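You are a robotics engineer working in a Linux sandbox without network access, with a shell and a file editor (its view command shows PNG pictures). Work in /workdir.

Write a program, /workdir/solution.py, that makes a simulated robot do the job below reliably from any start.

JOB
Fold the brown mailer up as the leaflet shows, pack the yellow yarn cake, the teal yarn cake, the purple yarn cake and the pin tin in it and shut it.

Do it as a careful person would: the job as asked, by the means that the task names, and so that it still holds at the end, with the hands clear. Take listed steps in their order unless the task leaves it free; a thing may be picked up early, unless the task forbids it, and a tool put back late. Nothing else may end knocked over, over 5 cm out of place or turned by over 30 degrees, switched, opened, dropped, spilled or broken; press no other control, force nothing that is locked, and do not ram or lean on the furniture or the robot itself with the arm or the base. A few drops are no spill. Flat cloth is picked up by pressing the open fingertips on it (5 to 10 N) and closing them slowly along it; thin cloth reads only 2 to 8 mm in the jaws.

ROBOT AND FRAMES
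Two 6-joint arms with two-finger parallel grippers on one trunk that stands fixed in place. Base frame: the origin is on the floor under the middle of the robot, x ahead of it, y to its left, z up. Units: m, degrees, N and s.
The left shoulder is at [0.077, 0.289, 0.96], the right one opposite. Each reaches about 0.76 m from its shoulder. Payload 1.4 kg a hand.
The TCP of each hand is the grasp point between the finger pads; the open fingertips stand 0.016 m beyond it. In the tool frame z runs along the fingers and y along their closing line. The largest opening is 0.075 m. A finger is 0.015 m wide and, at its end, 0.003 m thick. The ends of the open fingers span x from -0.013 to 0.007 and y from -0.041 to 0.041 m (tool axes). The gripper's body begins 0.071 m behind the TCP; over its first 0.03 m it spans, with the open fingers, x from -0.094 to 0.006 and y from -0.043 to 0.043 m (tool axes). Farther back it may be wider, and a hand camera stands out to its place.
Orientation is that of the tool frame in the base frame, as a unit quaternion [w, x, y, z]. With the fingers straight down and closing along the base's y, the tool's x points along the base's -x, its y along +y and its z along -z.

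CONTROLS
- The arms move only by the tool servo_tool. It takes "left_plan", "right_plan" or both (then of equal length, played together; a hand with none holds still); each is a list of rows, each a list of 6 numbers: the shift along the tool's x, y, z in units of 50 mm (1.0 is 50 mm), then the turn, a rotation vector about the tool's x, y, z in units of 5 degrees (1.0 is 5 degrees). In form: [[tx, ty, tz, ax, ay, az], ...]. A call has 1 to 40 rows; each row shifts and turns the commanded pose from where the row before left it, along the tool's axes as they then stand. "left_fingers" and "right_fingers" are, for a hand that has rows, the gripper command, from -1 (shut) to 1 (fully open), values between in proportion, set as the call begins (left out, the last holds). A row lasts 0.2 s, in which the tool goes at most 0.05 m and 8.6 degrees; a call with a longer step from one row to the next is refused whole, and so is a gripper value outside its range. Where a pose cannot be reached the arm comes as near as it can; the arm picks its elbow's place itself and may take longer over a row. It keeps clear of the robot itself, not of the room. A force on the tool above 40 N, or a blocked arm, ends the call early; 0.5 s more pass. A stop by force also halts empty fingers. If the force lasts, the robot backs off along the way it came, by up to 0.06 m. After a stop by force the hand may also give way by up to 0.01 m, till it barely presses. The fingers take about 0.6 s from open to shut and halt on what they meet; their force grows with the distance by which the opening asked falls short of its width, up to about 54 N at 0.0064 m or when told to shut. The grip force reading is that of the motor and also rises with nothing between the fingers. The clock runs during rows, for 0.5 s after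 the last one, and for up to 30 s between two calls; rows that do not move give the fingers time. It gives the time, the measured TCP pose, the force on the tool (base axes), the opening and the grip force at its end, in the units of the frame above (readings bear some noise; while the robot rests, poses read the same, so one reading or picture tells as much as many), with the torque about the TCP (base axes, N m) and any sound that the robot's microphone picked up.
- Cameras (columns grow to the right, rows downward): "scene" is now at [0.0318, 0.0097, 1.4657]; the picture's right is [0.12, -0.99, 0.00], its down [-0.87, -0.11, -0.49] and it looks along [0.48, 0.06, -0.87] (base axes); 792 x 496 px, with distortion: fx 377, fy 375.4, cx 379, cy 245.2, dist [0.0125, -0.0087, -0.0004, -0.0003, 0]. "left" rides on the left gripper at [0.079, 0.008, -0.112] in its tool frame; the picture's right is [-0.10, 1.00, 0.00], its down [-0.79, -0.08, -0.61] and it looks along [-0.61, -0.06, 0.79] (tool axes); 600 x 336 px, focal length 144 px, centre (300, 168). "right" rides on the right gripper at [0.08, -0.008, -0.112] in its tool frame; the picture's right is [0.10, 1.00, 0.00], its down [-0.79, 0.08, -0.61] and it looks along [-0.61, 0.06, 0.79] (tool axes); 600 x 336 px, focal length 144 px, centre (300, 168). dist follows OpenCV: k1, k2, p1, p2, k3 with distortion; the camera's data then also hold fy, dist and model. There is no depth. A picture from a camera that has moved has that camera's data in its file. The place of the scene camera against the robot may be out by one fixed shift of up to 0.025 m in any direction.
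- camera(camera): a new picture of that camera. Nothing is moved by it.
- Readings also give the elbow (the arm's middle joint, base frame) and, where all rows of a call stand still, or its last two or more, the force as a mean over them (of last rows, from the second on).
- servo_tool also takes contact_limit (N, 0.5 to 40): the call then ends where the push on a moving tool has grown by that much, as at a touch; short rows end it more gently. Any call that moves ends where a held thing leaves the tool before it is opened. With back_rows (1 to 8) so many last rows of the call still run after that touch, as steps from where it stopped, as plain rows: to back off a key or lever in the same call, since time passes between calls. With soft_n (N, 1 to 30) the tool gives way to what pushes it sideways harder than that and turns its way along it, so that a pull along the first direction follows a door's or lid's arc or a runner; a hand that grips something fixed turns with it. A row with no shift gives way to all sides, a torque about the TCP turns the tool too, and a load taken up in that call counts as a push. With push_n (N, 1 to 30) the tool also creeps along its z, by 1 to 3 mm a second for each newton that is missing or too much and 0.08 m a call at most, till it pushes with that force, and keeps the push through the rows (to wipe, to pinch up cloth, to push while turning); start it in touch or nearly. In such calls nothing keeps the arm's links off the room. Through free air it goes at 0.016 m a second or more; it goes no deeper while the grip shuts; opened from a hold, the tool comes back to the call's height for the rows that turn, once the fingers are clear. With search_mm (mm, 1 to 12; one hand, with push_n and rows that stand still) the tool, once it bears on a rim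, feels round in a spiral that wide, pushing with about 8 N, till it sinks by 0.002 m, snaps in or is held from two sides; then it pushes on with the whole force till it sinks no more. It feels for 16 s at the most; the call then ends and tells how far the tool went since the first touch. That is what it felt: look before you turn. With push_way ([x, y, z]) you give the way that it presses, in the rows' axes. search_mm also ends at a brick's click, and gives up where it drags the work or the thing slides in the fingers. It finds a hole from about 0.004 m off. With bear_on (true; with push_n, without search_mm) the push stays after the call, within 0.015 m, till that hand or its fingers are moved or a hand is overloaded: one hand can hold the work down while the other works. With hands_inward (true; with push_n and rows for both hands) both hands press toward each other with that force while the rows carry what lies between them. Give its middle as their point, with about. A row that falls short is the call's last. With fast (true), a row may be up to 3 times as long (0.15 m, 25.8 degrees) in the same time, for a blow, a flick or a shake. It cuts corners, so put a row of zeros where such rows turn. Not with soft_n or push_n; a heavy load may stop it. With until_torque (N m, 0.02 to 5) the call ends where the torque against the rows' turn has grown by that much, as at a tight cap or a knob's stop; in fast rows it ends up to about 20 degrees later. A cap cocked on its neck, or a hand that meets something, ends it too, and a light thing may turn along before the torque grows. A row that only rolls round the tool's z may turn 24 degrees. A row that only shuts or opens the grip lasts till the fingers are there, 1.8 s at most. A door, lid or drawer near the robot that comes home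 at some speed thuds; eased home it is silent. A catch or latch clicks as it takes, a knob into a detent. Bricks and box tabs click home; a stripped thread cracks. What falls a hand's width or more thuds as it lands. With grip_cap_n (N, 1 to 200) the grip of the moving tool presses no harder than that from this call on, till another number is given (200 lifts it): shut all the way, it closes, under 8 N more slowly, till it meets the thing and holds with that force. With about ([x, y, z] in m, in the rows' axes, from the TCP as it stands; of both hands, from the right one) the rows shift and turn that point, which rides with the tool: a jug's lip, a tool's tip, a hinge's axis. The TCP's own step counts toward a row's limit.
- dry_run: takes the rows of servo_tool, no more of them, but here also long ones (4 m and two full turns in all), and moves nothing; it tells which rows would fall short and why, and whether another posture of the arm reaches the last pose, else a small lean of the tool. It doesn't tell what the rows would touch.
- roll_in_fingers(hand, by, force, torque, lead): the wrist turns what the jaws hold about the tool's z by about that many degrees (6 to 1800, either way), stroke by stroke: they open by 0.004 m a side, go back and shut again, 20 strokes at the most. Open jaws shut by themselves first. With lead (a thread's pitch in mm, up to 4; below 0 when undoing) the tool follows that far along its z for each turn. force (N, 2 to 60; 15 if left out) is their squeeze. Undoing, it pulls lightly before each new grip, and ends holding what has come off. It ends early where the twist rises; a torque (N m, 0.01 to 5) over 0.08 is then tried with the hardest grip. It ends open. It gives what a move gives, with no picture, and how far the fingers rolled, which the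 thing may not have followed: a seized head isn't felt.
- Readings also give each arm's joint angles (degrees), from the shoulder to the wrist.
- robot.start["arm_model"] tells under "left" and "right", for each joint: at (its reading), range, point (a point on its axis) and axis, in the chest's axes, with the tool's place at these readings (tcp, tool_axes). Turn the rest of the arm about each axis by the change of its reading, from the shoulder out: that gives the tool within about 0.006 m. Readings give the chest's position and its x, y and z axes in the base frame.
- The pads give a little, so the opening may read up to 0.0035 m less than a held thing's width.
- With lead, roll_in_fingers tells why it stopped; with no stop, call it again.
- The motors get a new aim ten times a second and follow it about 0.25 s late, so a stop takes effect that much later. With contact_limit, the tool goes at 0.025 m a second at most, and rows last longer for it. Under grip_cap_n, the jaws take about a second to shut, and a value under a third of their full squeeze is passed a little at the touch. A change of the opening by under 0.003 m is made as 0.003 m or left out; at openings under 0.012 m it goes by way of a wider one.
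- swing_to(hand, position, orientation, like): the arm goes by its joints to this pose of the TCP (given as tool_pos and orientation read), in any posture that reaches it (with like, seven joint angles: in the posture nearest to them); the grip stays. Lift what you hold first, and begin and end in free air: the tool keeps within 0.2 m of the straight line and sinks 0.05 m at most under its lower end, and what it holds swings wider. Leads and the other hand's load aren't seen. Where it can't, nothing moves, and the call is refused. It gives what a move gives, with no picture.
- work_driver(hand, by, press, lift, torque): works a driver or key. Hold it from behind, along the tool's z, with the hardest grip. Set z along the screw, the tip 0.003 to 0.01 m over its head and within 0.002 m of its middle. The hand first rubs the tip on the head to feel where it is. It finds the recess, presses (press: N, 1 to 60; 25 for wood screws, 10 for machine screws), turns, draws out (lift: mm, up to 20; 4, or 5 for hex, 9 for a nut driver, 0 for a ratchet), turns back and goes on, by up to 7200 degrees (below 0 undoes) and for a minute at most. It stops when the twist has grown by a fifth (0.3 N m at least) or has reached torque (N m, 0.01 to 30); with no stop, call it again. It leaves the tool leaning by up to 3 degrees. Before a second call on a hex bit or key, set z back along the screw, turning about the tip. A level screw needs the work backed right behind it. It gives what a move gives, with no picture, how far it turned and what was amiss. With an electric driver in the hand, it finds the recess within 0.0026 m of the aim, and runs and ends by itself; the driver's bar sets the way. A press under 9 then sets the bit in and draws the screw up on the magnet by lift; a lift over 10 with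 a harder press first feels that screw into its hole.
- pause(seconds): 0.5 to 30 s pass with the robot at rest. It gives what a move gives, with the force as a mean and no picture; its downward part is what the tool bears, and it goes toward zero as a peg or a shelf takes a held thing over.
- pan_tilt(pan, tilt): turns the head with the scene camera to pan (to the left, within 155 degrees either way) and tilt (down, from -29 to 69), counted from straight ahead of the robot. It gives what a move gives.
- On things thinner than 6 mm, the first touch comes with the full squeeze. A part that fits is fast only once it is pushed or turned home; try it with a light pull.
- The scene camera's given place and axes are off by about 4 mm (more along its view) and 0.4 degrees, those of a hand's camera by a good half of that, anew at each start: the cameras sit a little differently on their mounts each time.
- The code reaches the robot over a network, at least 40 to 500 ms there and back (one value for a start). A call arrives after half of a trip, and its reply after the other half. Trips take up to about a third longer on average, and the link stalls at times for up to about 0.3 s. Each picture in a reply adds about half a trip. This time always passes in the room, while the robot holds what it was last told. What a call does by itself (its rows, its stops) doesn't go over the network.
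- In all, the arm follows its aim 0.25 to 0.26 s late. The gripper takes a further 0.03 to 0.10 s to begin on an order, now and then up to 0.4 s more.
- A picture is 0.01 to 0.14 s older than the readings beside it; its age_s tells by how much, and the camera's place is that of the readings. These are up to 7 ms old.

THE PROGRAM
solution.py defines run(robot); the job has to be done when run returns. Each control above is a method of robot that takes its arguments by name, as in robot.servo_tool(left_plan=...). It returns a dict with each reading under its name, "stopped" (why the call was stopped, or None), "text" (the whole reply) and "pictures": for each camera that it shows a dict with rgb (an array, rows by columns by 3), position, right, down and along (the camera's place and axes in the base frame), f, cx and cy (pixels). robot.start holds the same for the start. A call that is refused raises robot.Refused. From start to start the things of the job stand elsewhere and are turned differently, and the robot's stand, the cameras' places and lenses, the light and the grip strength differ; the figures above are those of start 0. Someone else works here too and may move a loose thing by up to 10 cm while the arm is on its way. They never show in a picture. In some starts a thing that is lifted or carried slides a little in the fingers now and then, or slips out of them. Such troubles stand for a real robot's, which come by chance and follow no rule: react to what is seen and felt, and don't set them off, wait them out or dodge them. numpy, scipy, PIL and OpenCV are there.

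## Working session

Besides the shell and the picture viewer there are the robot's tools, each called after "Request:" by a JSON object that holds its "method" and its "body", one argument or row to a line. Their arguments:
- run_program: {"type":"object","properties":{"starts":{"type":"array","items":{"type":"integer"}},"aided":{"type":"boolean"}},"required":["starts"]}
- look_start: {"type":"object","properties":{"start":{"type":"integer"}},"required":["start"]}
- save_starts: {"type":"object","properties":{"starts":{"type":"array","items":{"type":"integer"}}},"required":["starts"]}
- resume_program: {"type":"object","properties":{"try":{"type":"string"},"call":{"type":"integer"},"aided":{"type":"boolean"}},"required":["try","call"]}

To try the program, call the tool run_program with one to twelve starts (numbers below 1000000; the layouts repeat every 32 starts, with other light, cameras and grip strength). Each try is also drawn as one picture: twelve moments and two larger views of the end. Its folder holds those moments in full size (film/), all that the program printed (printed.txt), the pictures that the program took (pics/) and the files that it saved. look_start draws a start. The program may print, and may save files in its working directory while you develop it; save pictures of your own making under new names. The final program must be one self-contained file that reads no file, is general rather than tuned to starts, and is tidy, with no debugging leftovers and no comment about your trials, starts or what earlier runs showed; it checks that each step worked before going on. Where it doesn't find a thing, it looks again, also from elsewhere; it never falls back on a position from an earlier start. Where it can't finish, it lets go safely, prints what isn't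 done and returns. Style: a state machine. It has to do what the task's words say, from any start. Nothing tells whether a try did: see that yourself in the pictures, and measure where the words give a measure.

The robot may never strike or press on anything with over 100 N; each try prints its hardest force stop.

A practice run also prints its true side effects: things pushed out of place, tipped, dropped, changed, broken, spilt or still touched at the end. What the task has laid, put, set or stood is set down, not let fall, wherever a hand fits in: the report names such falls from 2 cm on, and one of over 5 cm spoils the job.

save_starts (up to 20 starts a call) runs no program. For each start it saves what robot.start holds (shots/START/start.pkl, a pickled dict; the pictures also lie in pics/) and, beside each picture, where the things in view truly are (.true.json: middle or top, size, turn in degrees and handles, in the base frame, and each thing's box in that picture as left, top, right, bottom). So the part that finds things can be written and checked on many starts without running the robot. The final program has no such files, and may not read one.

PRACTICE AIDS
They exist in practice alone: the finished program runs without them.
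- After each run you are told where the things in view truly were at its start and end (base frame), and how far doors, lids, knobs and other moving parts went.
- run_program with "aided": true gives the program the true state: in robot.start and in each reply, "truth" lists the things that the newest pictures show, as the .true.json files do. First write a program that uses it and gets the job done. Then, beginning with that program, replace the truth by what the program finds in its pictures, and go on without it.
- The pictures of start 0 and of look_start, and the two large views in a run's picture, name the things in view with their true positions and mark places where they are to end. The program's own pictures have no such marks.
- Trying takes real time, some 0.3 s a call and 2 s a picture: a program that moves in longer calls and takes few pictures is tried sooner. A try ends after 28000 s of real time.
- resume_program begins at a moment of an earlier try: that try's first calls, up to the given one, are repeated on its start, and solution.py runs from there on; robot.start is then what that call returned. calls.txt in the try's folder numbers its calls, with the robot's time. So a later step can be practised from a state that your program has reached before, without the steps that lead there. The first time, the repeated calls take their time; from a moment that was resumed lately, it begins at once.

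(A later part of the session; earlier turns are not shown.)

```bash
cd /workdir; cat src/d_hands.py src/d_looks.py
```

```text
# ---------------------------------------------------------------- ways of using the hands

def stance(hand, lean=0, toward=0, heading=0):
    """Tool axes in the box frame.

    The hand leans towards the robot (toward = 0) or its own side (90).  The fingers close from left
    to right (heading = 0) or from front to back (90, their broad side turned to the other hand).
    """
    mirror = np.diag([1.0, -SIDE[hand], 1.0])
    return mirror @ rz(toward) @ ry(-lean) @ rz(heading - toward) @ mirror @ DOWN


def sided(hand, x, y, z):
    """A point or direction, its y counted towards the hand's own side."""
    return vec(x, SIDE[hand] * y, z)


def above(pose, height):
    return pose[0] + UP * height, pose[1]


def touching(point, normal, axes, opening=0, finger=None):
    """The pose in which a fingertip just touches a surface at this point.

    Of open fingers it is the one that lies in the direction given as finger.
    """
    x, y, _ = axes.T @ normal
    if finger is None:
        return point + normal * (6.5 * abs(x) + 3 * abs(y)), axes
    closing = axes[:, 1] * np.sign(axes[:, 1] @ finger)
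    return point + normal * (6.5 * abs(x) + 1.5 * abs(y)) - closing * (opening / 2 + 1.5), axes


def placed(rig, aims):
    """Aims in the box frame, turned into the base frame."""
    origin, frame = rig.belief.box()
    return [(origin + frame @ place, frame @ axes, (wrench(*push).reshape(2, 3) @ frame.T).ravel())
            for place, axes, *push in (aims if isinstance(aims, list) else [aims])]


def work(rig, hand, aims, opening=None, **options):
    """Move one hand through aims given in the box frame."""
    rig.move({hand: placed(rig, aims)}, None if opening is None else {hand: opening}, **options)


def reaches(rig, hand, poses):
    """Whether the hand gets to all these poses without stretching or folding its arm to the utmost."""
    return all(miss < 1 and 42 < joints[2] < 165 for joints, miss in (rig.solve(hand, pose) for pose in poses))


def parking(hand):
    return sided(hand, 270, 400, 950), DOWN


def park(rig, *hands):
    """Take the hands aside, out of the head camera's way."""
    rig.move({hand: parking(hand) for hand in hands}, step=40, hold=0)
    for hand in hands:
        if not rig.exact[hand]:
            rig.swing(hand, parking(hand))


def lift_off(rig, hand, distance=70):
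    """Take the push off and draw the fingers back the way they point, unless that leads to the robot's body."""
    place, axes = rig.goal[hand]
    away = 1.2 * UP if axes[0, 2] > 0.8 else unit(UP - axes[:, 2])
    rig.move({hand: [(place, axes), (place + UP * 8, axes), (place + away * distance, axes)]}, step=15, least=2, hold=0)


def let_go(rig, hand, opening=30):
    """Take the push off, open the fingers, draw them back and park the hand."""
    rig.move({hand: rig.tip(hand)}, least=3, hold=1)
    rig.move({hand: rig.goal[hand]}, {hand: opening}, hold=3, grip_cap_n=200)
    lift_off(rig, hand)
    park(rig, hand)


def hold_down(rig, hand, x, y, axes):
    """Pin the card to the table with the shut fingertips."""
    pose = touching(sided(hand, x, y, CARD), UP, axes)
    work(rig, hand, above(pose, 25), 0, step=30)
    work(rig, hand, above(pose, 1), step=8, hold=1)
    work(rig, hand, (*pose, -18 * UP), least=4)


def pinch(rig, hand, approach, grip, opening, force, thickness=CARD):
    """Lower the open fingers astride a wall and shut them on it."""
    work(rig, hand, approach, opening, step=30)
    work(rig, hand, grip, step=10)
    rig.settle([hand], 1.2, 3)
    work(rig, hand, grip, 0, hold=7, grip_cap_n=force)
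    if not thickness / 2 < rig.width(hand) < thickness + 5:
        raise Failure(f"the {hand} hand did not get hold of the card")


# ---------------------------------------------------------------- looking

GAZES = [((20, 110, 110), rz(-30)), ((70, 40, 60), ry(-25) @ rz(-70)), ((-20, 30, 55), rx(-30) @ rz(-90)),
         ((30, 140, 55), rx(-30)), ((60, 20, 55), rx(-25) @ ry(-20) @ rz(20)), ((-20, 60, 60), ry(15) @ rz(-20))]
HEAD_POSES = ((0, 62), (0, 50), (-22, 62), (22, 62))


def glances(rig):
    """Pictures of the head camera from one pose of the head after another; the first is its usual one."""
    for pan, tilt in HEAD_POSES:
        if rig.head != (pan, tilt):
            rig.reading, rig.head = rig.robot.pan_tilt(pan=pan, tilt=tilt), (pan, tilt)
        yield rig.view("scene")


def overviews(rig):
    """Pictures of the hands' cameras from above their own halves of the table."""
    for x, hand in itertools.product((330, 430), HANDS):
        rig.move({hand: (sided(hand, x, 270, 900), stance(hand, 15))}, step=30, hold=3)
        view = rig.view(hand)
        park(rig, hand)
        yield view


def look(rig, *guesses, spread=10):
    """Find the mailer anew, since it may have been moved.

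    Each guess holds angles that creases may now have; where the outline leaves it open, the first one stands.
    """
    guesses = guesses or ({},)
    for count, view in enumerate(glances(rig)):
        trials = []
        for guess in guesses:
            trials.append(rig.belief.copy())
            trials[-1].reset(WHERE["box"], rig.belief["box"], (3, 3, 1))
            trials[-1].expect({**dict.fromkeys(CREASES, 0), **rig.shape}, 3 if rig.shape else 0.01)
            trials[-1].expect(dict.fromkeys(rig.locked, 90), 0.1)
            trials[-1].expect(guess, spread)
        *place, yaw = rig.belief["box"]
        reach, turned = (300, 88) if count else (140, 32)
        match = match_mailer(view, trials[0], place, (reach, reach), yaw + np.arange(-turned, turned + 1, 4))
        if np.any(np.abs(match - rig.belief["box"]) > (9, 9, 5)):
            for trial in trials[:]:
                trials.append(trial.copy())
                trials[-1].reset(WHERE["box"], match, (8, 8, 3))
        shares = [trial.update(view, gauge=False) + 0.01 * (i == 0) for i, trial in enumerate(trials)]
        if max(shares) > 0.4:
            best = int(np.argmax(shares))
            rig.belief, rig.seen, angles = trials[best], view, trials[best].angles()
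            rig.shape.update({name: angles[name] for name in guesses[best % len(guesses)]})
            return angles
    raise Failure("the mailer is not to be seen")


def look_from_side(rig, *guesses):
    """As look, and then along the lid's creases with a hand's camera, since the head sees too little of them."""
    look(rig, *guesses)
    for hand in HANDS[::-1]:
        pose = placed(rig, (sided(hand, 80, 290, 70), stance(hand, 25, 40, 40)))[0][:2]
        if rig.site.headroom(pose) < 0 or not reaches(rig, hand, [pose]):
            continue
        rig.move({hand: pose}, step=30, hold=3)
        view, trials = rig.view(hand), [rig.belief.copy() for _ in guesses]
        park(rig, hand)
        for trial, guess in zip(trials, guesses):
            trial.reset(WHERE["box"], trial["box"], (3, 3, 1))
            trial.expect(guess, 8)
        shares = [trial.update(view, gauge=False) + 0.01 * (i == 0) for i, trial in enumerate(trials)]
        if max(shares) > 0.4:
            rig.shape.update({name: trials[np.argmax(shares)].angles()[name] for name in guesses[0]})
            return rig.shape
    raise Failure("the mailer is not to be seen from its side")


def survey(rig):
    """Find the flat blank wherever it lies, the table's edges and the leaflet."""
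    park(rig, *HANDS)
    for view in glances(rig):
        belief = rig.belief.copy()
        belief.reset(WHERE["box"], HANDY, (100, 100, 30))
        belief.reset(WHERE["box"], match_mailer(view, belief, (420, -50), (240, 320), range(-180, 180, 4)), (20, 20, 4))
        if belief.update(view) > 0.4 and (leaflet := find_leaflet(view, belief)):
            rig.belief, rig.site = belief, Site(belief["table"][0], find_table(view, belief), leaflet)
            return
    raise Failure("the blank and the leaflet are not to be seen")


def gaze_poses(rig, hand):
    """Poses over the flat blank that bend the arm in many ways, within its reach and clear of the leaflet."""
    origin, frame = rig.belief.box()
    anchor, mirror = origin + frame @ vec(50, 0, 0) - vec(50, 0, 0), np.diag([1.0, SIDE[hand], 1.0])
    anchor[0] = np.clip(anchor[0], 330, 400)
    for _ in range(20):
        poses = [(anchor + mirror @ place, mirror @ axes @ mirror @ DOWN) for place, axes in GAZES]
        if min(rig.site.off_leaflet(place + HULL @ axes.T).min() for place, axes in poses) < 25:
            anchor[0] -= 12
        elif reaches(rig, hand, poses):
            return poses
        else:
            anchor += sided(hand, -3, 15, 0)
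    raise Failure(f"the {hand} hand has no room to look at the blank")


def calibrate(rig):
    """Look at the flat blank with all three cameras, which shows the arms' and the cameras' errors."""
    look(rig)
    belief = rig.belief.copy()
    belief.reset(WHERE["box"], belief["box"], (25, 25, 3))
    belief.update(rig.seen)
    for hand in HANDS:
        fitted = 0
        for pose in gaze_poses(rig, hand):
            rig.move({hand: pose}, {hand: 0}, step=30, hold=3)
            trial = belief.copy()
            if trial.update(rig.view(hand)) > 0.45:
                belief, fitted = trial, fitted + 1
        park(rig, hand)
        if fitted < 4:
            raise Failure(f"the {hand} hand's camera did not make out the blank")
    before, rig.belief = rig.belief, belief
    try:
        place = belief["box"]
        look(rig)
        if np.any(np.abs(rig.belief["box"] - place) > (4, 4, 1.5)):
            raise Failure("the blank was moved while the arms were gauged")
    except Failure:
        rig.belief = before
        raise
    leaflet = find_leaflet(rig.seen, rig.belief)
    if leaflet is not None:
        rig.site = Site(rig.belief["table"][0], find_table(rig.seen, rig.belief), leaflet)
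```

```bash
cd /workdir; cat src/e_table.py
```

```text
# ---------------------------------------------------------------- the table and what stands on it

# Areas in the box frame (x from, x to, y from, y to) for each stage of the mailer: its own, and with what
# the hands need low down.
FLAT, RAISED, LOCKED = STAGES = range(3)
TRAY_AREA = [(-107, 107, -144, 144), (-54, 54, -212, 212)]
BLANK_AREA = TRAY_AREA + [(107, 205, -131, 131), (107, 258, -85, 85)]
AREAS = BLANK_AREA, TRAY_AREA, [(-56, 56, -102, 180)]
ROOMS = (BLANK_AREA + [(-10, 35, -228, 228), (107, 230, -283, 0), (-125, -107, -64, 37)],
         TRAY_AREA + [(-68, 91, -315, 315), (-191, -107, -117, 0), (54, 190, -195, 195)],
         [(-68, 75, -260, 315), (-195, -54, -120, -70)])
TOLERANCES = (7, 9, 3), (10, 18, 5), (6, 15, 4)
HANDY = vec(390, -20, 0)   # the mailer's place (x, y, yaw) at which both hands reach all of it best
PIVOT = vec(45, 0, 0)      # the point of the blank about which it turns in the least room
TRUNK = vec(155, 880)      # the robot's own body reaches so far forward and so high
HULL = vec(*[(x, y, z) for x in (-94, 7) for y in (-47, 47) for z in (-71, -111)],
           *[(102, y, z) for y in (-22, 22) for z in (-125, -153)],
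           *[(x, y, -190) for x in (-86, -2) for y in (-42, 42)])  # corners of the hand, from the fingertips


def seen_from(places, points):
    """Points of the table in the box frame, for each of these places of the mailer."""
    places, points = np.reshape(places, (-1, 1, 3)), np.asarray(points)
    local = (points[..., 0] - places[..., 0] + 1j * (points[..., 1] - places[..., 1])) * np.exp(-1j * RAD * places[..., 2])
    return local.real, local.imag


def apart(points, places, areas):
    """How far each point is from the nearest of the areas, with the mailer at any of the places (below 0: inside)."""
    x, y = seen_from(places, points)
    beyond = np.array([(np.maximum(x0 - x, x - x1), np.maximum(y0 - y, y - y1)) for x0, x1, y0, y1 in areas])
    return (np.linalg.norm(np.maximum(beyond, 0), axis=1) + np.minimum(beyond.max(1), 0)).min((0, 1))


class Site:
    """The table's edges, the leaflet that leans back on its stand, and where the things to be packed stand."""

    def __init__(self, table, edges, leaflet):
        self.table = table
        self.front, self.right = edges
        self.corner, self.axes = leaflet[0], rz(leaflet[1])
        self.things = {}
        self.packed = []
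        self.places = self.work_place(FLAT), self.work_place(RAISED), HANDY + (13, 0, 0)

    def inland(self, points):
        return np.minimum(points[..., 0] - self.front, points[..., 1] - self.right)

    def off_leaflet(self, points):
        depth, width, height = np.moveaxis((points - self.corner) @ self.axes, -1, 0)
        return np.maximum((0.7 * height - depth) / 1.22, -width)

    def stand(self):
        """Points along the two sides of the leaflet's stand that face the work."""
        steps = np.arange(0, 300, 20)[:, None]
        return self.corner + np.r_[steps * self.axes[:, 1], steps[:10] * self.axes[:, 0]]

    def others(self, name=None):
        return np.array([foot for other, foot in self.things.items() if other != name] + [vec(0, 0, 0)])

    def headroom(self, pose):
        """How far the hand keeps from the leaflet and the robot's body."""
        hull = pose[0] + HULL @ pose[1].T
        return min(self.off_leaflet(np.r_[hull, [pose[0]]]).min(), (hull[:, ::2] - TRUNK).max(1).min() - 20)

    def work_place(self, stage):
        """The handiest place for the mailer at which it, and the left hand behind it, keep off the leaflet."""
        xs, ys = (range(350, 401, 5), range(-130, -19, 5)) if stage == FLAT else (range(380, 401, 2), [HANDY[1]])
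        areas = BLANK_AREA if stage == FLAT else TRAY_AREA + [(0, 80, 0, 300)]

        def cost(place):
            crowding = max(0, 12 - apart(self.stand(), place, areas).min()) + max(0, self.front + 66 - place[0])
            return np.abs(place - HANDY) @ (1, 0.7, 0) + 20 * crowding

        return min((vec(x, y, 0) for x in xs for y in ys), key=cost)

    def route(self, start, goal, areas):
        """One or two legs, each a row of places, that lead the mailer round the leaflet to its goal."""
        first, last = (vec(x, y, wrap(yaw)) + rz(yaw) @ PIVOT for x, y, yaw in (start, goal))
        trunk = vec(*[(TRUNK[0] + 15, y) for y in range(-450, 300, 30)])
        gap = min(11, apart(self.stand(), [start, goal], areas).min()) - 3

        def legs(*bends):
            ways = [np.linspace(a, b, 9) for a, b in zip((first, *bends), (*bends, last))]
            return [way - [rz(yaw) @ PIVOT for yaw in way[:, 2]] for way in ways]

        def cost(route):
            places = np.concatenate(route)
            return (np.linalg.norm(np.diff(places, axis=0) * (1, 1, 2), axis=1).sum() + 40 * len(route)
                    + 40 * max(0, gap - apart(self.stand(), places, areas).min())
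                    + 3 * max(0, -apart(trunk, places[2:], areas).min())
                    + 60 * np.sum(apart(self.others(), places, areas) < RADIUS + 8))

        return min([legs()] + [legs(vec(x, y, yaw)) for x in range(360, 481, 20) for y in range(-220, 61, 20)
                               for yaw in np.linspace(first[2], last[2], 5)], key=cost)


# ---------------------------------------------------------------- carrying things

LEAN = 25  # a thing is held with the hand leaning so far, as it has to lean over the tray's wall


def around(foot, name, axes, up=UP):
    """The pose in which the fingers' ends lie along the upper part of a round thing that stands at foot."""
    return foot + up * max(THINGS[name][0] - 9, 13) + axes[:, 2] * 8, axes


def in_tray(rig, foot):
    return "left rim" in rig.locked and apart([foot], rig.belief["box"], [(-45, 45, -80, 80)])[0] < 0


def tray_grip(rig, hand, name, slot):
    """The grip on a thing at this place of the tray: the hand keeps off the lid by tipping what is near it."""
    tip = ry(np.interp(slot[0], (-20, -3, 20), (0, -10, -18)))
    foot = vec(*slot, CARD + RADIUS * abs(tip[2, 0]))
    return placed(rig, around(foot, name, tip @ stance(hand, LEAN, 90, 90), tip[:, 2]))[0][:2]


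def best_grip(rig, hand, name, foot, lean=LEAN):
    """The grip on a thing at this place that keeps clear of its neighbours, the leaflet and the robot, or None."""
    def merit(toward):
        place, axes = grip = around(foot, name, stance(hand, lean, toward, toward))
        fingers = place + vec(*[(x, y, z) for x, z in ((0, 0), (-25, -22), (-45, -45)) for y in (-38, 38)]) @ axes.T
        offsets = fingers[:, None] - rig.site.others(name)
        neighbours = np.maximum(np.linalg.norm(offsets[..., :2], axis=-1) - RADIUS - 7, offsets[..., 2] - 30).min()
        return min(neighbours, rig.site.headroom(grip), rig.site.headroom(above(grip, 60)), 15) - 0.03 * abs(toward - 50)

    if in_tray(rig, foot):
        return tray_grip(rig, hand, name, np.ravel(seen_from(rig.belief["box"], [foot])))
    for toward in sorted(range(-60, 151, 15), key=merit, reverse=True):
        grip = around(foot, name, stance(hand, lean, toward, toward))
        if merit(toward) > -2 and reaches(rig, hand, [grip, above(grip, 60)]):
            return grip
    return None


def nearer_hand(foot):
    return "left" if foot[1] > 0 else "right"


def free_spot(rig, hand, name, room, lean):
    """The nearest place out of the way at which this hand can set a thing down and pack it from later, or None."""
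    site, source = rig.site, rig.site.things[name]
    spots = vec(*[(x, y, site.table) for x in range(240, 641, 10) for y in range(-480, 501, 10)])
    spots = spots[(site.inland(spots) > 30) & (site.off_leaflet(spots) > 45) & (room(spots) > RADIUS + 14)
                  & (np.linalg.norm(spots[:, None] - site.others(name), axis=-1).min(1) > 70)
                  & (SIDE[hand] * spots[:, 1] > 0)]
    order = np.argsort(np.linalg.norm(spots - source, axis=1) + np.abs(spots[:, 0] - 400) / 3 - 3 * np.minimum(room(spots), 55))
    for spot in spots[order[:60]]:
        if all(best_grip(rig, hand, name, spot, angle) for angle in {lean, LEAN}):
            return spot
    return None


def locate(rig, *names):
    """Find these things anywhere on the table: with the head camera, and failing that with the hands' cameras."""
    missing = set(names)
    for view in itertools.chain(glances(rig), overviews(rig)) if missing else ():
        for name in sorted(missing):
            foot = find_thing(view, rig.belief, rig.site, name)
            if foot is not None:
                rig.site.things[name] = foot
                missing.remove(name)
        if not missing:
            break
    if missing:
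        raise Failure(f"the {min(missing)} is not to be seen")


def take(rig, hand, name, lean=LEAN):
    """Hover over a thing, see with the hand's camera that it is still there, and grip it."""
    site = rig.site
    expected = site.things.pop(name)
    for height in (70, 55, 85, 70):
        grip = best_grip(rig, hand, name, expected, lean)
        if grip is None:
            raise Failure(f"the {hand} hand cannot get at the {name}")
        rig.move({hand: above(grip, height)}, {hand: 54 if in_tray(rig, expected) else 70}, step=30, hold=3, grip_cap_n=200)
        foot = find_thing(rig.view(hand), rig.belief, site, name, expected, (130, 130))
        if foot is not None and np.linalg.norm(foot - expected) < 12:
            break
        expected = expected if foot is None else foot
    else:
        raise Failure(f"the {name} was not where the hand went for it")
    grip = grip[0] + foot - expected, grip[1]
    rig.move({hand: [above(grip, 40), grip]}, step=10)
    rig.settle([hand], 1.5, 2)
    rig.move({hand: grip}, {hand: 0}, hold=8, grip_cap_n=6)
    if not holds(rig, hand):
        raise Failure(f"the fingers did not get hold of the {name}")
    site.things[name], rig.carried = foot, (hand, name, grip)
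    return grip


def holds(rig, hand):
    return 22 < rig.width(hand) < 52


def haul(rig, path, **options):
    """Move the hand that carries a thing, and make sure that it still has it."""
    hand, name, _ = rig.carried
    rig.move({hand: path}, **options)
    if not holds(rig, hand):
        raise Failure(f"the {name} slipped from the fingers")


def low_way(rig, goal):
    """Poses that take the carried thing to just above the goal, no higher than the things on the way call for."""
    _, name, grip = rig.carried
    line = np.linspace(grip[0], goal[0], 30)[:, None, :2]
    height = 10 if np.linalg.norm(line - rig.site.others(name)[:, :2], axis=-1).min() > 62 else 40
    return [above(grip, height), above(goal, height)]


def set_down(rig, pose, spare=18):
    """Lower the carried thing until it stands, open the fingers by so much and raise them."""
    hand = rig.carried[0]
    haul(rig, [above(pose, 2), (*pose, -0.8 * UP)], step=8, least=2)
    rig.carried = None
    rig.move({hand: pose}, {hand: rig.width(hand) + spare}, hold=3, grip_cap_n=200)
    rig.move({hand: above(pose, 60)}, step=15, hold=0)


def put_aside(rig, name, room):
    """Carry a thing out of the way; where its own side of the table has no room, pass it to the other hand."""
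    site, hand = rig.site, nearer_hand(rig.site.things[name])
    for hand in (hand, OTHER[hand]):
        lean = next((lean for lean in (LEAN, 35, 45, 15) if best_grip(rig, hand, name, site.things[name], lean)), None)
        if lean is not None:
            break
    else:
        raise Failure(f"neither hand can get at the {name}")
    spot = free_spot(rig, hand, name, room, lean)
    if spot is None:
        spot = passing_spot(rig, hand, name, lean)
    goal = best_grip(rig, hand, name, spot, lean)
    take(rig, hand, name, lean)
    haul(rig, low_way(rig, goal), step=20)
    set_down(rig, goal)
    site.things[name] = spot
    park(rig, hand)


def passing_spot(rig, hand, name, lean):
    """A place just over the table's middle, on the flat blank if need be, that both hands reach."""
    site = rig.site
    for x in (400, 340, 460):
        spot = sided(hand, x, -20, site.table)
        spot[2] += CARD * (apart([spot], rig.belief["box"], BLANK_AREA)[0] < RADIUS / 2)
        if (not rig.shape and np.linalg.norm(site.others(name) - spot, axis=1).min() > 70
                and best_grip(rig, hand, name, spot, lean) and best_grip(rig, OTHER[hand], name, spot)):
            return spot
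    raise Failure(f"there is no room to put the {name} aside")


# ---------------------------------------------------------------- sliding the mailer

DRAG, GIVE = 2.3, 5  # the force (N) that slides the pressed card, and how far the fingers move before it does
INNER_GRIPS = [(x, s * y) for x, y in ((0, 125), (80, 115), (0, 55), (160, 45), (235, 50)) for s in (1, -1)]
EDGE_GRIPS = [(x, s * y) for x, y in ((0, 180), (-80, 115), (165, 100)) for s in (1, -1)]


def pressing(rig, hand, grip, places, stances):
    """Poses in which the shut fingers ride on this point of the mailer through these places, or None."""
    points = [vec(x, y, rig.site.table + CARD) + rz(yaw) @ vec(*grip, 0) for x, y, yaw in places]
    for axes in stances if rig.site.inland(np.array(points)).min() > 10 else ():
        poses = [touching(point, UP, axes) for point in points]
        if min(map(rig.site.headroom, poses)) > 0 and reaches(rig, hand, [above(poses[0], 50), poses[-1], above(poses[-1], 50)]):
            return poses
    return None


def sliding_paths(rig, places):
    """For each hand a path on the mailer: far apart on the blank, on the floor once the back wall stands."""
    options, walled = {}, rig.shape.get("back", 0) > 10
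    for hand in HANDS:
        if walled:
            grips, stances = [(-5, SIDE[hand] * 66)], [rz(places[0][2]) @ stance(hand, 33, 90, 90)]
        else:
            grips = INNER_GRIPS + ([] if rig.shape else EDGE_GRIPS)
            stances = stance(hand, 15, 90), stance(hand, 25, 45), stance(hand, 35, 45)
        options[hand] = [path for grip in grips if (path := pressing(rig, hand, grip, places, stances))]

    def merit(pair):
        left, right = (np.array([pose[0] for pose in path]) for path in pair)
        awkward = sum(np.abs(path[:, 0] - 400).max() for path in (left, right)) + np.abs(left + right)[:, 1].max()
        return min(np.linalg.norm(left[0] - right[0]), 260) - awkward / 4 - 20 * max(0, 140 - (left - right)[:, 1].min())

    pairs = list(itertools.product(options["left"], options["right"]))
    if not pairs or not walled and merit(max(pairs, key=merit)) < 0:
        return None
    return dict(zip(HANDS, max(pairs, key=merit)))


def slide(rig, leg):
    """Press both hands on the mailer and take it along this leg, as far as they can follow it in one stroke."""
    for count in (9, 7, 5, 3):
        places = leg[:count:2]
        if (count == 3 or abs(places[-1][2] - places[0][2]) < 50) and (paths := sliding_paths(rig, places)):
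            break
    else:
        raise Failure("the hands cannot get at the mailer to slide it")
    press, level = -8 * UP, vec(1, 1, 0)
    rig.move({hand: above(paths[hand][0], 50) for hand in HANDS}, dict.fromkeys(HANDS, 0), step=30, grip_cap_n=200)
    rig.move({hand: [above(paths[hand][0], 1), (*paths[hand][0], press)] for hand in HANDS}, step=10, least=3, hold=1)
    landed, pull = {hand: rig.miss(hand) * level for hand in HANDS}, dict.fromkeys(HANDS, 0)
    for i in range(1, len(places)):
        aims = {}
        for hand in HANDS:
            way = paths[hand][i][0] - paths[hand][i - 1][0]
            way /= max(np.linalg.norm(way), 2)
            aims[hand] = paths[hand][i][0] + GIVE * way, paths[hand][i][1], press + DRAG * way + pull[hand]
        rig.move(aims, step=10, least=3, hold=1)
        pull = {hand: np.clip(pull[hand] + (rig.miss(hand) * level - landed[hand]) / 20, -2, 2) for hand in HANDS}
    rig.move({hand: [rig.tip(hand), above(rig.tip(hand), 70)] for hand in HANDS}, step=20, least=2, hold=0)
    park(rig, *HANDS)
    rig.belief.reset(WHERE["box"], places[-1], 1)


def front_grip(hand, angle):
    """The pose in which the fingers pinch the raised front wall."""
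    return on_panel({"front": angle}, "front", -84, SIDE[hand] * 38), ry(angle - 90) @ stance(hand, 35, 90, 90)


def tow(rig, leg):
    """Pinch the raised front wall and lead the mailer along this leg."""
    for hand in HANDS[::1 if leg[0][1] > HANDY[1] else -1]:
        place, axes = grip = front_grip(hand, rig.belief.angles()["front"])
        path = [(vec(x, y, rig.site.table) + rz(yaw) @ place, rz(yaw) @ axes) for x, y, yaw in leg]
        if reaches(rig, hand, [above(path[0], 55), *path[::4]]):
            break
    else:
        raise Failure("the hands cannot get at the mailer to move it")
    pinch(rig, hand, above(grip, 55), grip, 28, 20)
    rig.move({hand: path[1:]}, step=10)
    rig.settle([hand], 1.5, 3)
    let_go(rig, hand)
    rig.belief.reset(WHERE["box"], leg[-1], 1)


def arrange(rig, stage):
    """Get the mailer to its work place, with the things out of its way and out of the hands' way."""
    site, areas, goal = rig.site, AREAS[stage], rig.site.places[stage]
    tolerance = TOLERANCES[max(stage, bool(rig.shape))]
    for _ in range(16):
        look(rig)
        for name in site.things:
            foot = find_thing(rig.seen, rig.belief, site, name, site.things[name], (130, 130))
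            site.things[name] = site.things[name] if foot is None else foot
        locate(rig, *set(THINGS) - set(site.things) - set(site.packed))
        place = rig.belief["box"] * (1, 1, 0) + (0, 0, wrap(rig.belief["box"][2]))
        legs = site.route(place, goal, areas) if np.any(np.abs(place - goal) > tolerance) else []
        if len(legs) > 1 and np.all(np.abs(legs[0][-1] - place) < (12, 12, 4)):
            del legs[0]

        def room(points):
            return np.min([apart(points, np.concatenate([[place], *legs]), areas),
                           *(apart(points, site.places[later], ROOMS[later]) for later in STAGES[stage:])], axis=0)

        blocking = [name for name, foot in site.things.items() if room([foot])[0] < RADIUS + 5 and not in_tray(rig, foot)]
        if blocking:
            put_aside(rig, min(blocking, key=lambda name: room([site.things[name]])[0]), room)
        elif legs:
            (tow if rig.shape.get("front", 0) > 45 else slide)(rig, legs[0])
        else:
            return
    raise Failure("the mailer does not get to its work place")
```

```bash
cd /workdir; cat src/f_fold.py
```

```text
# ---------------------------------------------------------------- folding the tray

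STOP = 140  # a crease that is held here for some seconds springs back to about square
STIFF = {"front": 3.1, "back": 3.1, "lid": 2.8, "tuck": 2.6, "ear": 0.8, "wing": 1.1}  # N mm for a degree


def spring(stiffness, angle, rest=0):
    """The torque (N mm) with which a crease resists at this angle: it yields beyond some ten degrees."""
    return stiffness * max(0, min(angle - rest, 0.42 * angle + 6))


def bend(angles, name, angle, x, y, axes, rest=0, extra=0, opening=0, finger=None):
    """The aim at which a fingertip, on the outside of a panel at (x, y), holds its crease at this angle."""
    frame, shift = panel_frames({**angles, name: angle})[name]
    _, point, axis, _ = PANELS[name]
    radius = np.linalg.norm(np.cross(vec(x, y, CARD / 2) - point, axis))
    force = spring(STIFF[name.split()[-1]], angle, rest) / radius + extra
    return *touching(frame @ vec(x, y, 0) + shift, -frame[:, 2], axes, opening, finger), force * frame[:, 2]


def check_crease(rig, name, least, *guesses):
    """Look how far a crease stays folded; it has to be at least so far."""
    angle = look(rig, *({name: guess} for guess in guesses))[name]
    if angle < least:
        raise Failure(f"the {name} stands at {angle:.0f} degrees only")


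def look_held(rig, held):
    """Find the mailer while a hand holds these creases at these angles; they spring back afterwards."""
    shape = dict(rig.shape)
    look(rig, held, spread=2)
    rig.shape = shape


def pry(rig, hand, crease, outward, length, axes, tilt):
    """Raise a flap a little: one finger pins the card at its crease, the other levers its edge up.

    Tells whether the edge stayed in the fingers to the end.
    """
    hinge, span, press = np.cross(outward, UP), length + 3, 19
    level, wide = -132 / span, span + 10
    corner = UP * 6.5 * abs(axes[2, 0])
    closing = axes[:, 1] * np.sign(axes[:, 1] @ outward)

    def aim(height, angle, opening, down=0, share=0):
        lever, behind = turn(hinge * angle), 5 if opening > span else 3
        place = crease + UP * (CARD + height) - outward * behind + lever @ (corner + closing * opening / 2)
        force = -down * (UP + 0.2 * outward * bool(share))
        return place, lever @ axes, np.r_[force, np.cross(outward * span * share / 2, down * UP)]

    work(rig, hand, aim(35, level, wide), wide, step=30)
    work(rig, hand, aim(6, level, wide), step=8)
    rig.settle([hand], 1, 3)
    work(rig, hand, [aim(0, level, wide, 4), aim(0, level, wide, 7)], step=3)
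    work(rig, hand, aim(0, level, span, press, 0.6), 0, least=4, hold=6, grip_cap_n=8)
    work(rig, hand, aim(0, level + 2, span, press, 1), least=3, hold=0)
    work(rig, hand, aim(0, tilt, span, press, 1), step=8, hold=15)
    held = rig.width(hand) > length - 14
    work(rig, hand, aim(3, tilt, span), wide, least=4, grip_cap_n=200)
    lift_off(rig, hand)
    park(rig, hand)
    return held


def pry_flap(rig, hand, name, rest):
    """Lift a flap's edge off the table till it rests at about this angle, so that a finger gets under it later."""
    lean = np.interp(SIDE[hand] * rig.belief["box"][1], (-100, -30), (20, 0))
    crease, outward, length, axes, tilt = {
        "front": ((-54, 35, 0), (-1, 0, 0), 52.5, stance(hand, 0, 90, 90), 36),
        "wing": ((168, 87.2, 0), (0, 1, 0), 43.8, stance(hand, 30), 32),
        "inner": ((0, 158.1, 0), (0, 1, 0), 50.4, stance(hand, lean), 42)}[name.split()[-1]]
    if rig.shape.get(name, 0) > rest - 5:
        return
    if pry(rig, hand, sided(hand, *crease), sided(hand, *outward), length, axes, tilt):
        look(rig, {name: rest}, spread=2.5)
    else:
        check_crease(rig, name, rest - 5, 5, 25, 55)


def raise_back(rig):
    """Scoop the lid up by its wing, which raises the back wall, and then crease that wall from behind."""
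    hand, scoop = "right", stance("right", 62, 75, -15)

    def under(x, y, z):
        return touching(sided(hand, x, y, z), UP, scoop, 72, -UP)

    def lifted(angle, radius, y=64):
        return bend({}, "back", angle, 54 + radius, -y, ry(-min(0.5 * angle, 40)) @ scoop, opening=72, finger=-UP)

    def pushed(angle, radius=46, y=68, toward=90, extra=0):
        return bend({}, "back", angle, 54 + radius, -y, stance(hand, 52, toward, toward - 90), 50, extra)

    rest = rig.belief.angles()["back"]
    hold_down(rig, "left", -25, 30, stance("left", 42, 0, 90))
    if rest < 30:
        work(rig, hand, under(150, 165, 40), 72, step=30)
        work(rig, hand, under(150, 143, 0.5), step=10)
        work(rig, hand, [under(150, 110, 0.5), (*under(148, 64, 1.5), sided(hand, 0, -1.5, 0))], step=6)
        rising = (10, 92), (25, 85), (40, 78), (57, 70), (75, 65), (90, 62), (105, 62)
        work(rig, hand, [lifted(*stage) for stage in rising], step=8, hold=10)
        work(rig, hand, [lifted(75, 65), lifted(50, 70)[:2], lifted(35, 80)[:2], lifted(35, 80, 150)[:2]], step=12)
    else:
        work(rig, hand, above(pushed(6, 95, 190, 80), 50), 0, step=30)
    work(rig, hand, pushed(6, 95, 160, 80), 0, step=12)
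    work(rig, hand, [pushed(6, 95, toward=80), pushed(30, 65), pushed(55, 52)] +
         [pushed(angle) for angle in (75, 90, 105, 120, STOP)], step=10)
    work(rig, hand, pushed(STOP, extra=3), least=3, hold=30)
    work(rig, hand, [pushed(120), pushed(100)[:2], pushed(65)[:2], pushed(55, 60, 170)[:2]], step=12)
    lift_off(rig, hand)
    lift_off(rig, "left")
    park(rig, *HANDS)
    check_crease(rig, "back", 62, 75, 50, 25, 0)


def swing_front(rig):
    """Pinch the front wall and turn it about its crease, as far as the raised lid leaves room for the hand."""
    hand, rest = "right", rig.belief.angles()["front"]
    first = max(60, rest + 10)
    inward, up = ry(first) @ UP, ry(first) @ vec(-1, 0, 0)
    edge = on_panel({"front": rest}, "front", -106.5, -58)
    depth = min(22, (edge[2] - 11) / up[2])
    across = depth * np.tan((first - rest) * RAD)

    def gripping(angle):
        return on_panel({"front": angle}, "front", depth - 106.5, -58), ry(angle - 90) @ stance(hand, 35, 90, 90)

    around, axes = edge + inward * (across / 2 + 3) - up * depth, gripping(first)[1]
    work(rig, hand, (around - axes[:, 2] * 55, axes), across + 24, step=30)
    work(rig, hand, (around, axes), step=8)
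    rig.settle([hand], 2, 2)
    work(rig, hand, gripping(first), 0, least=4, hold=4, grip_cap_n=30)
    work(rig, hand, [(*gripping(angle), -UP) for angle in (80, 95, 108)], step=15, hold=20)
    work(rig, hand, [gripping(angle) for angle in (90, 65)], step=15, hold=0)
    work(rig, hand, gripping(63), 24, grip_cap_n=200)
    lift_off(rig, hand)
    park(rig, hand)
    check_crease(rig, "front", 48, 60, 30)


def crease_front(rig):
    """Press the front wall over to its stop from outside."""
    hand = "right"

    def pushed(angle, extra=0):
        axes = stance(hand, 45, np.interp(angle, (60, 100), (55, 90)), 90)
        return bend({}, "front", angle, -96, -32, axes, 55, extra)

    work(rig, hand, above(pushed(38), 50), 0, step=30)
    hold_down(rig, "left", 10, 25, stance("left", 42, 90, 90))
    work(rig, hand, pushed(38), step=10)
    work(rig, hand, [pushed(angle) for angle in (60, 80, 100, 120, STOP)], step=8)
    work(rig, hand, pushed(STOP, extra=10), least=3, hold=50)
    work(rig, hand, [pushed(120), pushed(100)[:2], pushed(72)[:2]], step=12)
    lift_off(rig, hand)
    lift_off(rig, "left")
    park(rig, *HANDS)
    check_crease(rig, "front", 62, 80, 55)
    rig.shape["front"] = 76  # seen edge-on from the head, it shows no more than that it has passed the check


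def hold_front(rig, hand):
    """Pinch the front wall and press it on the table: that holds the mailer and keeps the wall upright."""
    grip = front_grip(hand, rig.belief.angles()["front"])
    pinch(rig, hand, above(grip, 55), grip, 28, 20)
    work(rig, hand, (*front_grip(hand, 87), -8 * UP), least=3)
    look_held(rig, {"front": 87})


EAR_STANCES = {"front": (vec(38, 55, 90), vec(48, 100, 90)), "back": (vec(22, 62, -83), vec(31, 60, -74))}
EAR_APPROACHES = {"front": [(-10, 36, 38)], "back": [(12, 40, 40), (12, 32, 6), (8, 8, 2)]}
EAR_PATH = ((-26, 18), (0, 18), (30, 18), (60, 18), (90, 18), (112, 18), (STOP, 17), (115, 16), (95, 16), (62, 16))


def push_flap(rig, hand, approach, aims, settle=False):
    """Fold a small flap over with the shut fingertips.

    The approach counts from the first aim; the last three aims let the flap spring back.
    """
    way = [(aims[0][0] + sided(hand, *offset), aims[0][1]) for offset in approach]
    work(rig, hand, way[0], 0, step=25, hold=1)
    work(rig, hand, way[1:] + aims[:1], step=12, hold=0)
    work(rig, hand, aims[1:-3], step=8, hold=0)
    if settle:
        rig.settle([hand], 1.5, 3)
    rig.reading = rig.robot.pause(seconds=5)
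    work(rig, hand, aims[-3:], step=8)
    lift_off(rig, hand)


def fold_ears(rig, hand):
    """Fold both ears of one side in while the other hand holds the front wall."""
    hold_front(rig, OTHER[hand])
    for wall, way in (("back", 1), ("front", -1)):
        first, last = EAR_STANCES[wall]
        aims = [bend(rig.belief.angles(), f"{hand} {wall} ear", angle, way * (54 + height),
                     SIDE[hand] * np.interp(angle, (100, STOP), (129, 133)),
                     stance(hand, *first + (last - first) * np.clip(angle / 90, 0, 1)),
                     rest=0 if i < 7 else 80, extra=wall == "front" and angle == STOP)
                for i, (angle, height) in enumerate(EAR_PATH)]
        push_flap(rig, hand, EAR_APPROACHES[wall], aims)
    park(rig, hand)
    let_go(rig, OTHER[hand])
    rig.shape.update({"back": min(rig.shape["back"], 72), hand + " front ear": 90})
    check_crease(rig, hand + " back ear", 60, 82, 40, 0)


def rolled(hand, outer, roll):
    """The creases of a side: the outer wall's, and the two at its top, which share the roll."""
    rim = np.interp(roll, (25, 90), (0, 35))
    return {hand + " outer": outer, hand + " rim": rim, hand + " inner": roll - rim}


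def side_aim(hand, outer, roll, radius, tilt, lean, opening, finger, force=0.8):
    """The aim at which one fingertip holds the side so far rolled up, bearing on its inner wall."""
    frame, shift = panel_frames(rolled(hand, outer, roll))[hand + " inner"]
    axes = rx(-SIDE[hand] * tilt) @ stance(hand, lean)
    place = frame @ sided(hand, 0, 158.1 + radius, 0) + shift
    return *touching(place, -frame[:, 2], axes, opening, sided(hand, 0, finger, 0)), force * frame[:, 2]


def raise_side(rig, hand, most):
    """Scoop a side up until its outer wall stands; it sinks back about half way."""
    def under(y, z):
        return touching(sided(hand, 0, y, z), UP, rx(-SIDE[hand] * 62) @ stance(hand, 18), 60, -UP)

    rising = (10, 22, 18), (25, 28, 18), (45, 36, 20), (68, 46, 24), (most, 56, 28)
    hold_front(rig, OTHER[hand])
    work(rig, hand, under(228, 40), 60, step=30)
    work(rig, hand, under(222, 1.5), step=10)
    work(rig, hand, under(190, 1.5), step=6)
    work(rig, hand, [side_aim(hand, outer, roll, 30, 62, lean, 60, 1) for outer, roll, lean in rising], step=8, hold=20)
    work(rig, hand, [side_aim(hand, outer, roll, 30, 62, 28, 60, 1, 0) for outer, roll in ((68, 46), (50, 38), (30, 30))],
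         step=10)
    lift_off(rig, hand)
    park(rig, hand)
    let_go(rig, OTHER[hand])
    rig.shape[hand + " inner"] = 20
    check_crease(rig, hand + " outer", 32, 47, 20, 0)


def ear_grip(hand, back, ear=90):
    """The pose in which the fingers pinch a folded back ear."""
    name = hand + " back ear"
    frame, shift = panel_frames({"back": back, name: ear})[name]
    square = panel_frames({"back": 90, name: 90})[name][0]
    return frame @ sided(hand, 84, 123, CARD / 2) + shift, frame @ square.T @ stance(hand, 48)


def hold_back_ear(rig, hand):
    """Pinch a back ear, which lets the hand hold the mailer down and draw the back wall upright."""
    angles = rig.belief.angles()
    grip = ear_grip(hand, angles["back"], angles[hand + " back ear"])
    pinch(rig, hand, above(grip, 60), grip, 30, 20)
    work(rig, hand, (*ear_grip(hand, 78), -7 * UP), least=3)
    look_held(rig, {"back": 78, hand + " back ear": 90})


def hold_side(rig, hand):
    """Pinch a finished side wall and press it on the table."""
    grip = sided(hand, -7, 94.8, 41), stance(hand, 57)
    pinch(rig, hand, (grip[0] + vec(-8, 0, 80), grip[1]), grip, 30, 15, 10)
    work(rig, hand, (*grip, -7 * UP), least=3)
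    look(rig)


ROLL = [  # the outer wall's angle, the roll, the hand's tilt and lean, its opening
    [(40, 24, 50, 36, 48), (57, 24, 48, 38, 48), (75, 28, 42, 40, 48), (88, 45, 36, 42, 48), (89, 70, 30, 42, 48),
     (90, 92, 22, 42, 48), (90, 108, 15, 42, 48)],
    [(90, 130, 8, 42, 40)], [(90, 148, 3, 42, 31)]]
TWISTS = (10, 1000), (17, 1500), (24, 1800), (32, 2000)  # the pinch's turn, and its torque (N mm)


def twist_aim(hand, twist, down, torque):
    """The aim of a pinch on the doubled side wall that is turned inwards by this angle.

    The outer pad bears on the wall's top while the inner fingertip drags the inner wall down.
    """
    sine, cosine, thick = np.sin(twist * RAD), np.cos(twist * RAD), 9.8
    axes = rx(SIDE[hand] * twist) @ stance(hand, 38)
    depth = (22 + thick * sine) / cosine
    opening = thick * cosine + depth * sine
    place = sided(hand, 0, 99.7 - thick, 57.6 - depth) + sided(hand, 0, cosine, sine) * opening / 2
    return place, axes, vec(0, 0, -down, SIDE[hand] * torque, 0, 0)


def roll_side(rig, hand, first):
    """Roll an inner wall over the ears, pinch the doubled wall and twist it till the tabs click into the floor.

    A second grip and twist then drives them all the way in.
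    """
    holder, clicks = OTHER[hand], rig.clicks
    (hold_back_ear if first else hold_side)(rig, holder)
    start = side_aim(hand, 25, 24, 37, 50, 36, 48, -1)[:2]
    work(rig, hand, above(start, 60), 48, step=30)
    work(rig, hand, start, step=15)
    for stage in ROLL:
        work(rig, hand, [side_aim(hand, outer, roll, 37, tilt, lean, opening, -1, 2 if 40 < roll < 120 else 1)
                         for outer, roll, tilt, lean, opening in stage], stage[-1][4], step=8, hold=3)
        if first and stage is ROLL[0]:
            work(rig, holder, (*ear_grip(holder, 89), -7 * UP), least=3)
    for grip in range(3):
        if grip > 1 and rig.clicks > clicks:
            break
        work(rig, hand, twist_aim(hand, 5, 2, 0), 22, least=4, hold=3, grip_cap_n=200)
        work(rig, hand, twist_aim(hand, 5, 6, 400), 0, hold=8)
        if not grip:
            let_go(rig, holder)
        work(rig, hand, [twist_aim(hand, twist, 12, torque) for twist, torque in TWISTS], least=3, hold=8 if grip else 25)
        work(rig, hand, twist_aim(hand, 26, 6, 600), 0, least=4, hold=3, grip_cap_n=15)
        work(rig, hand, twist_aim(hand, 10, 2, 0), 0, least=4, hold=1)
    work(rig, hand, twist_aim(hand, 5, 0, 0), 34, least=3, hold=1, grip_cap_n=200)
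    lift_off(rig, hand)
    park(rig, hand)
    square = {"front", "back", *(f"{hand} {name}" for name in ("front ear", "back ear", "outer", "rim", "inner"))}
    angles = look(rig, dict.fromkeys(square - rig.locked, 90), rolled(hand, 60, 100), rolled(hand, 48, 24), spread=6)
    if rig.clicks == clicks or angles[hand + " outer"] < 78:
        raise Failure(f"the tabs of the {hand} wall did not click into the floor")
    rig.locked |= square
```

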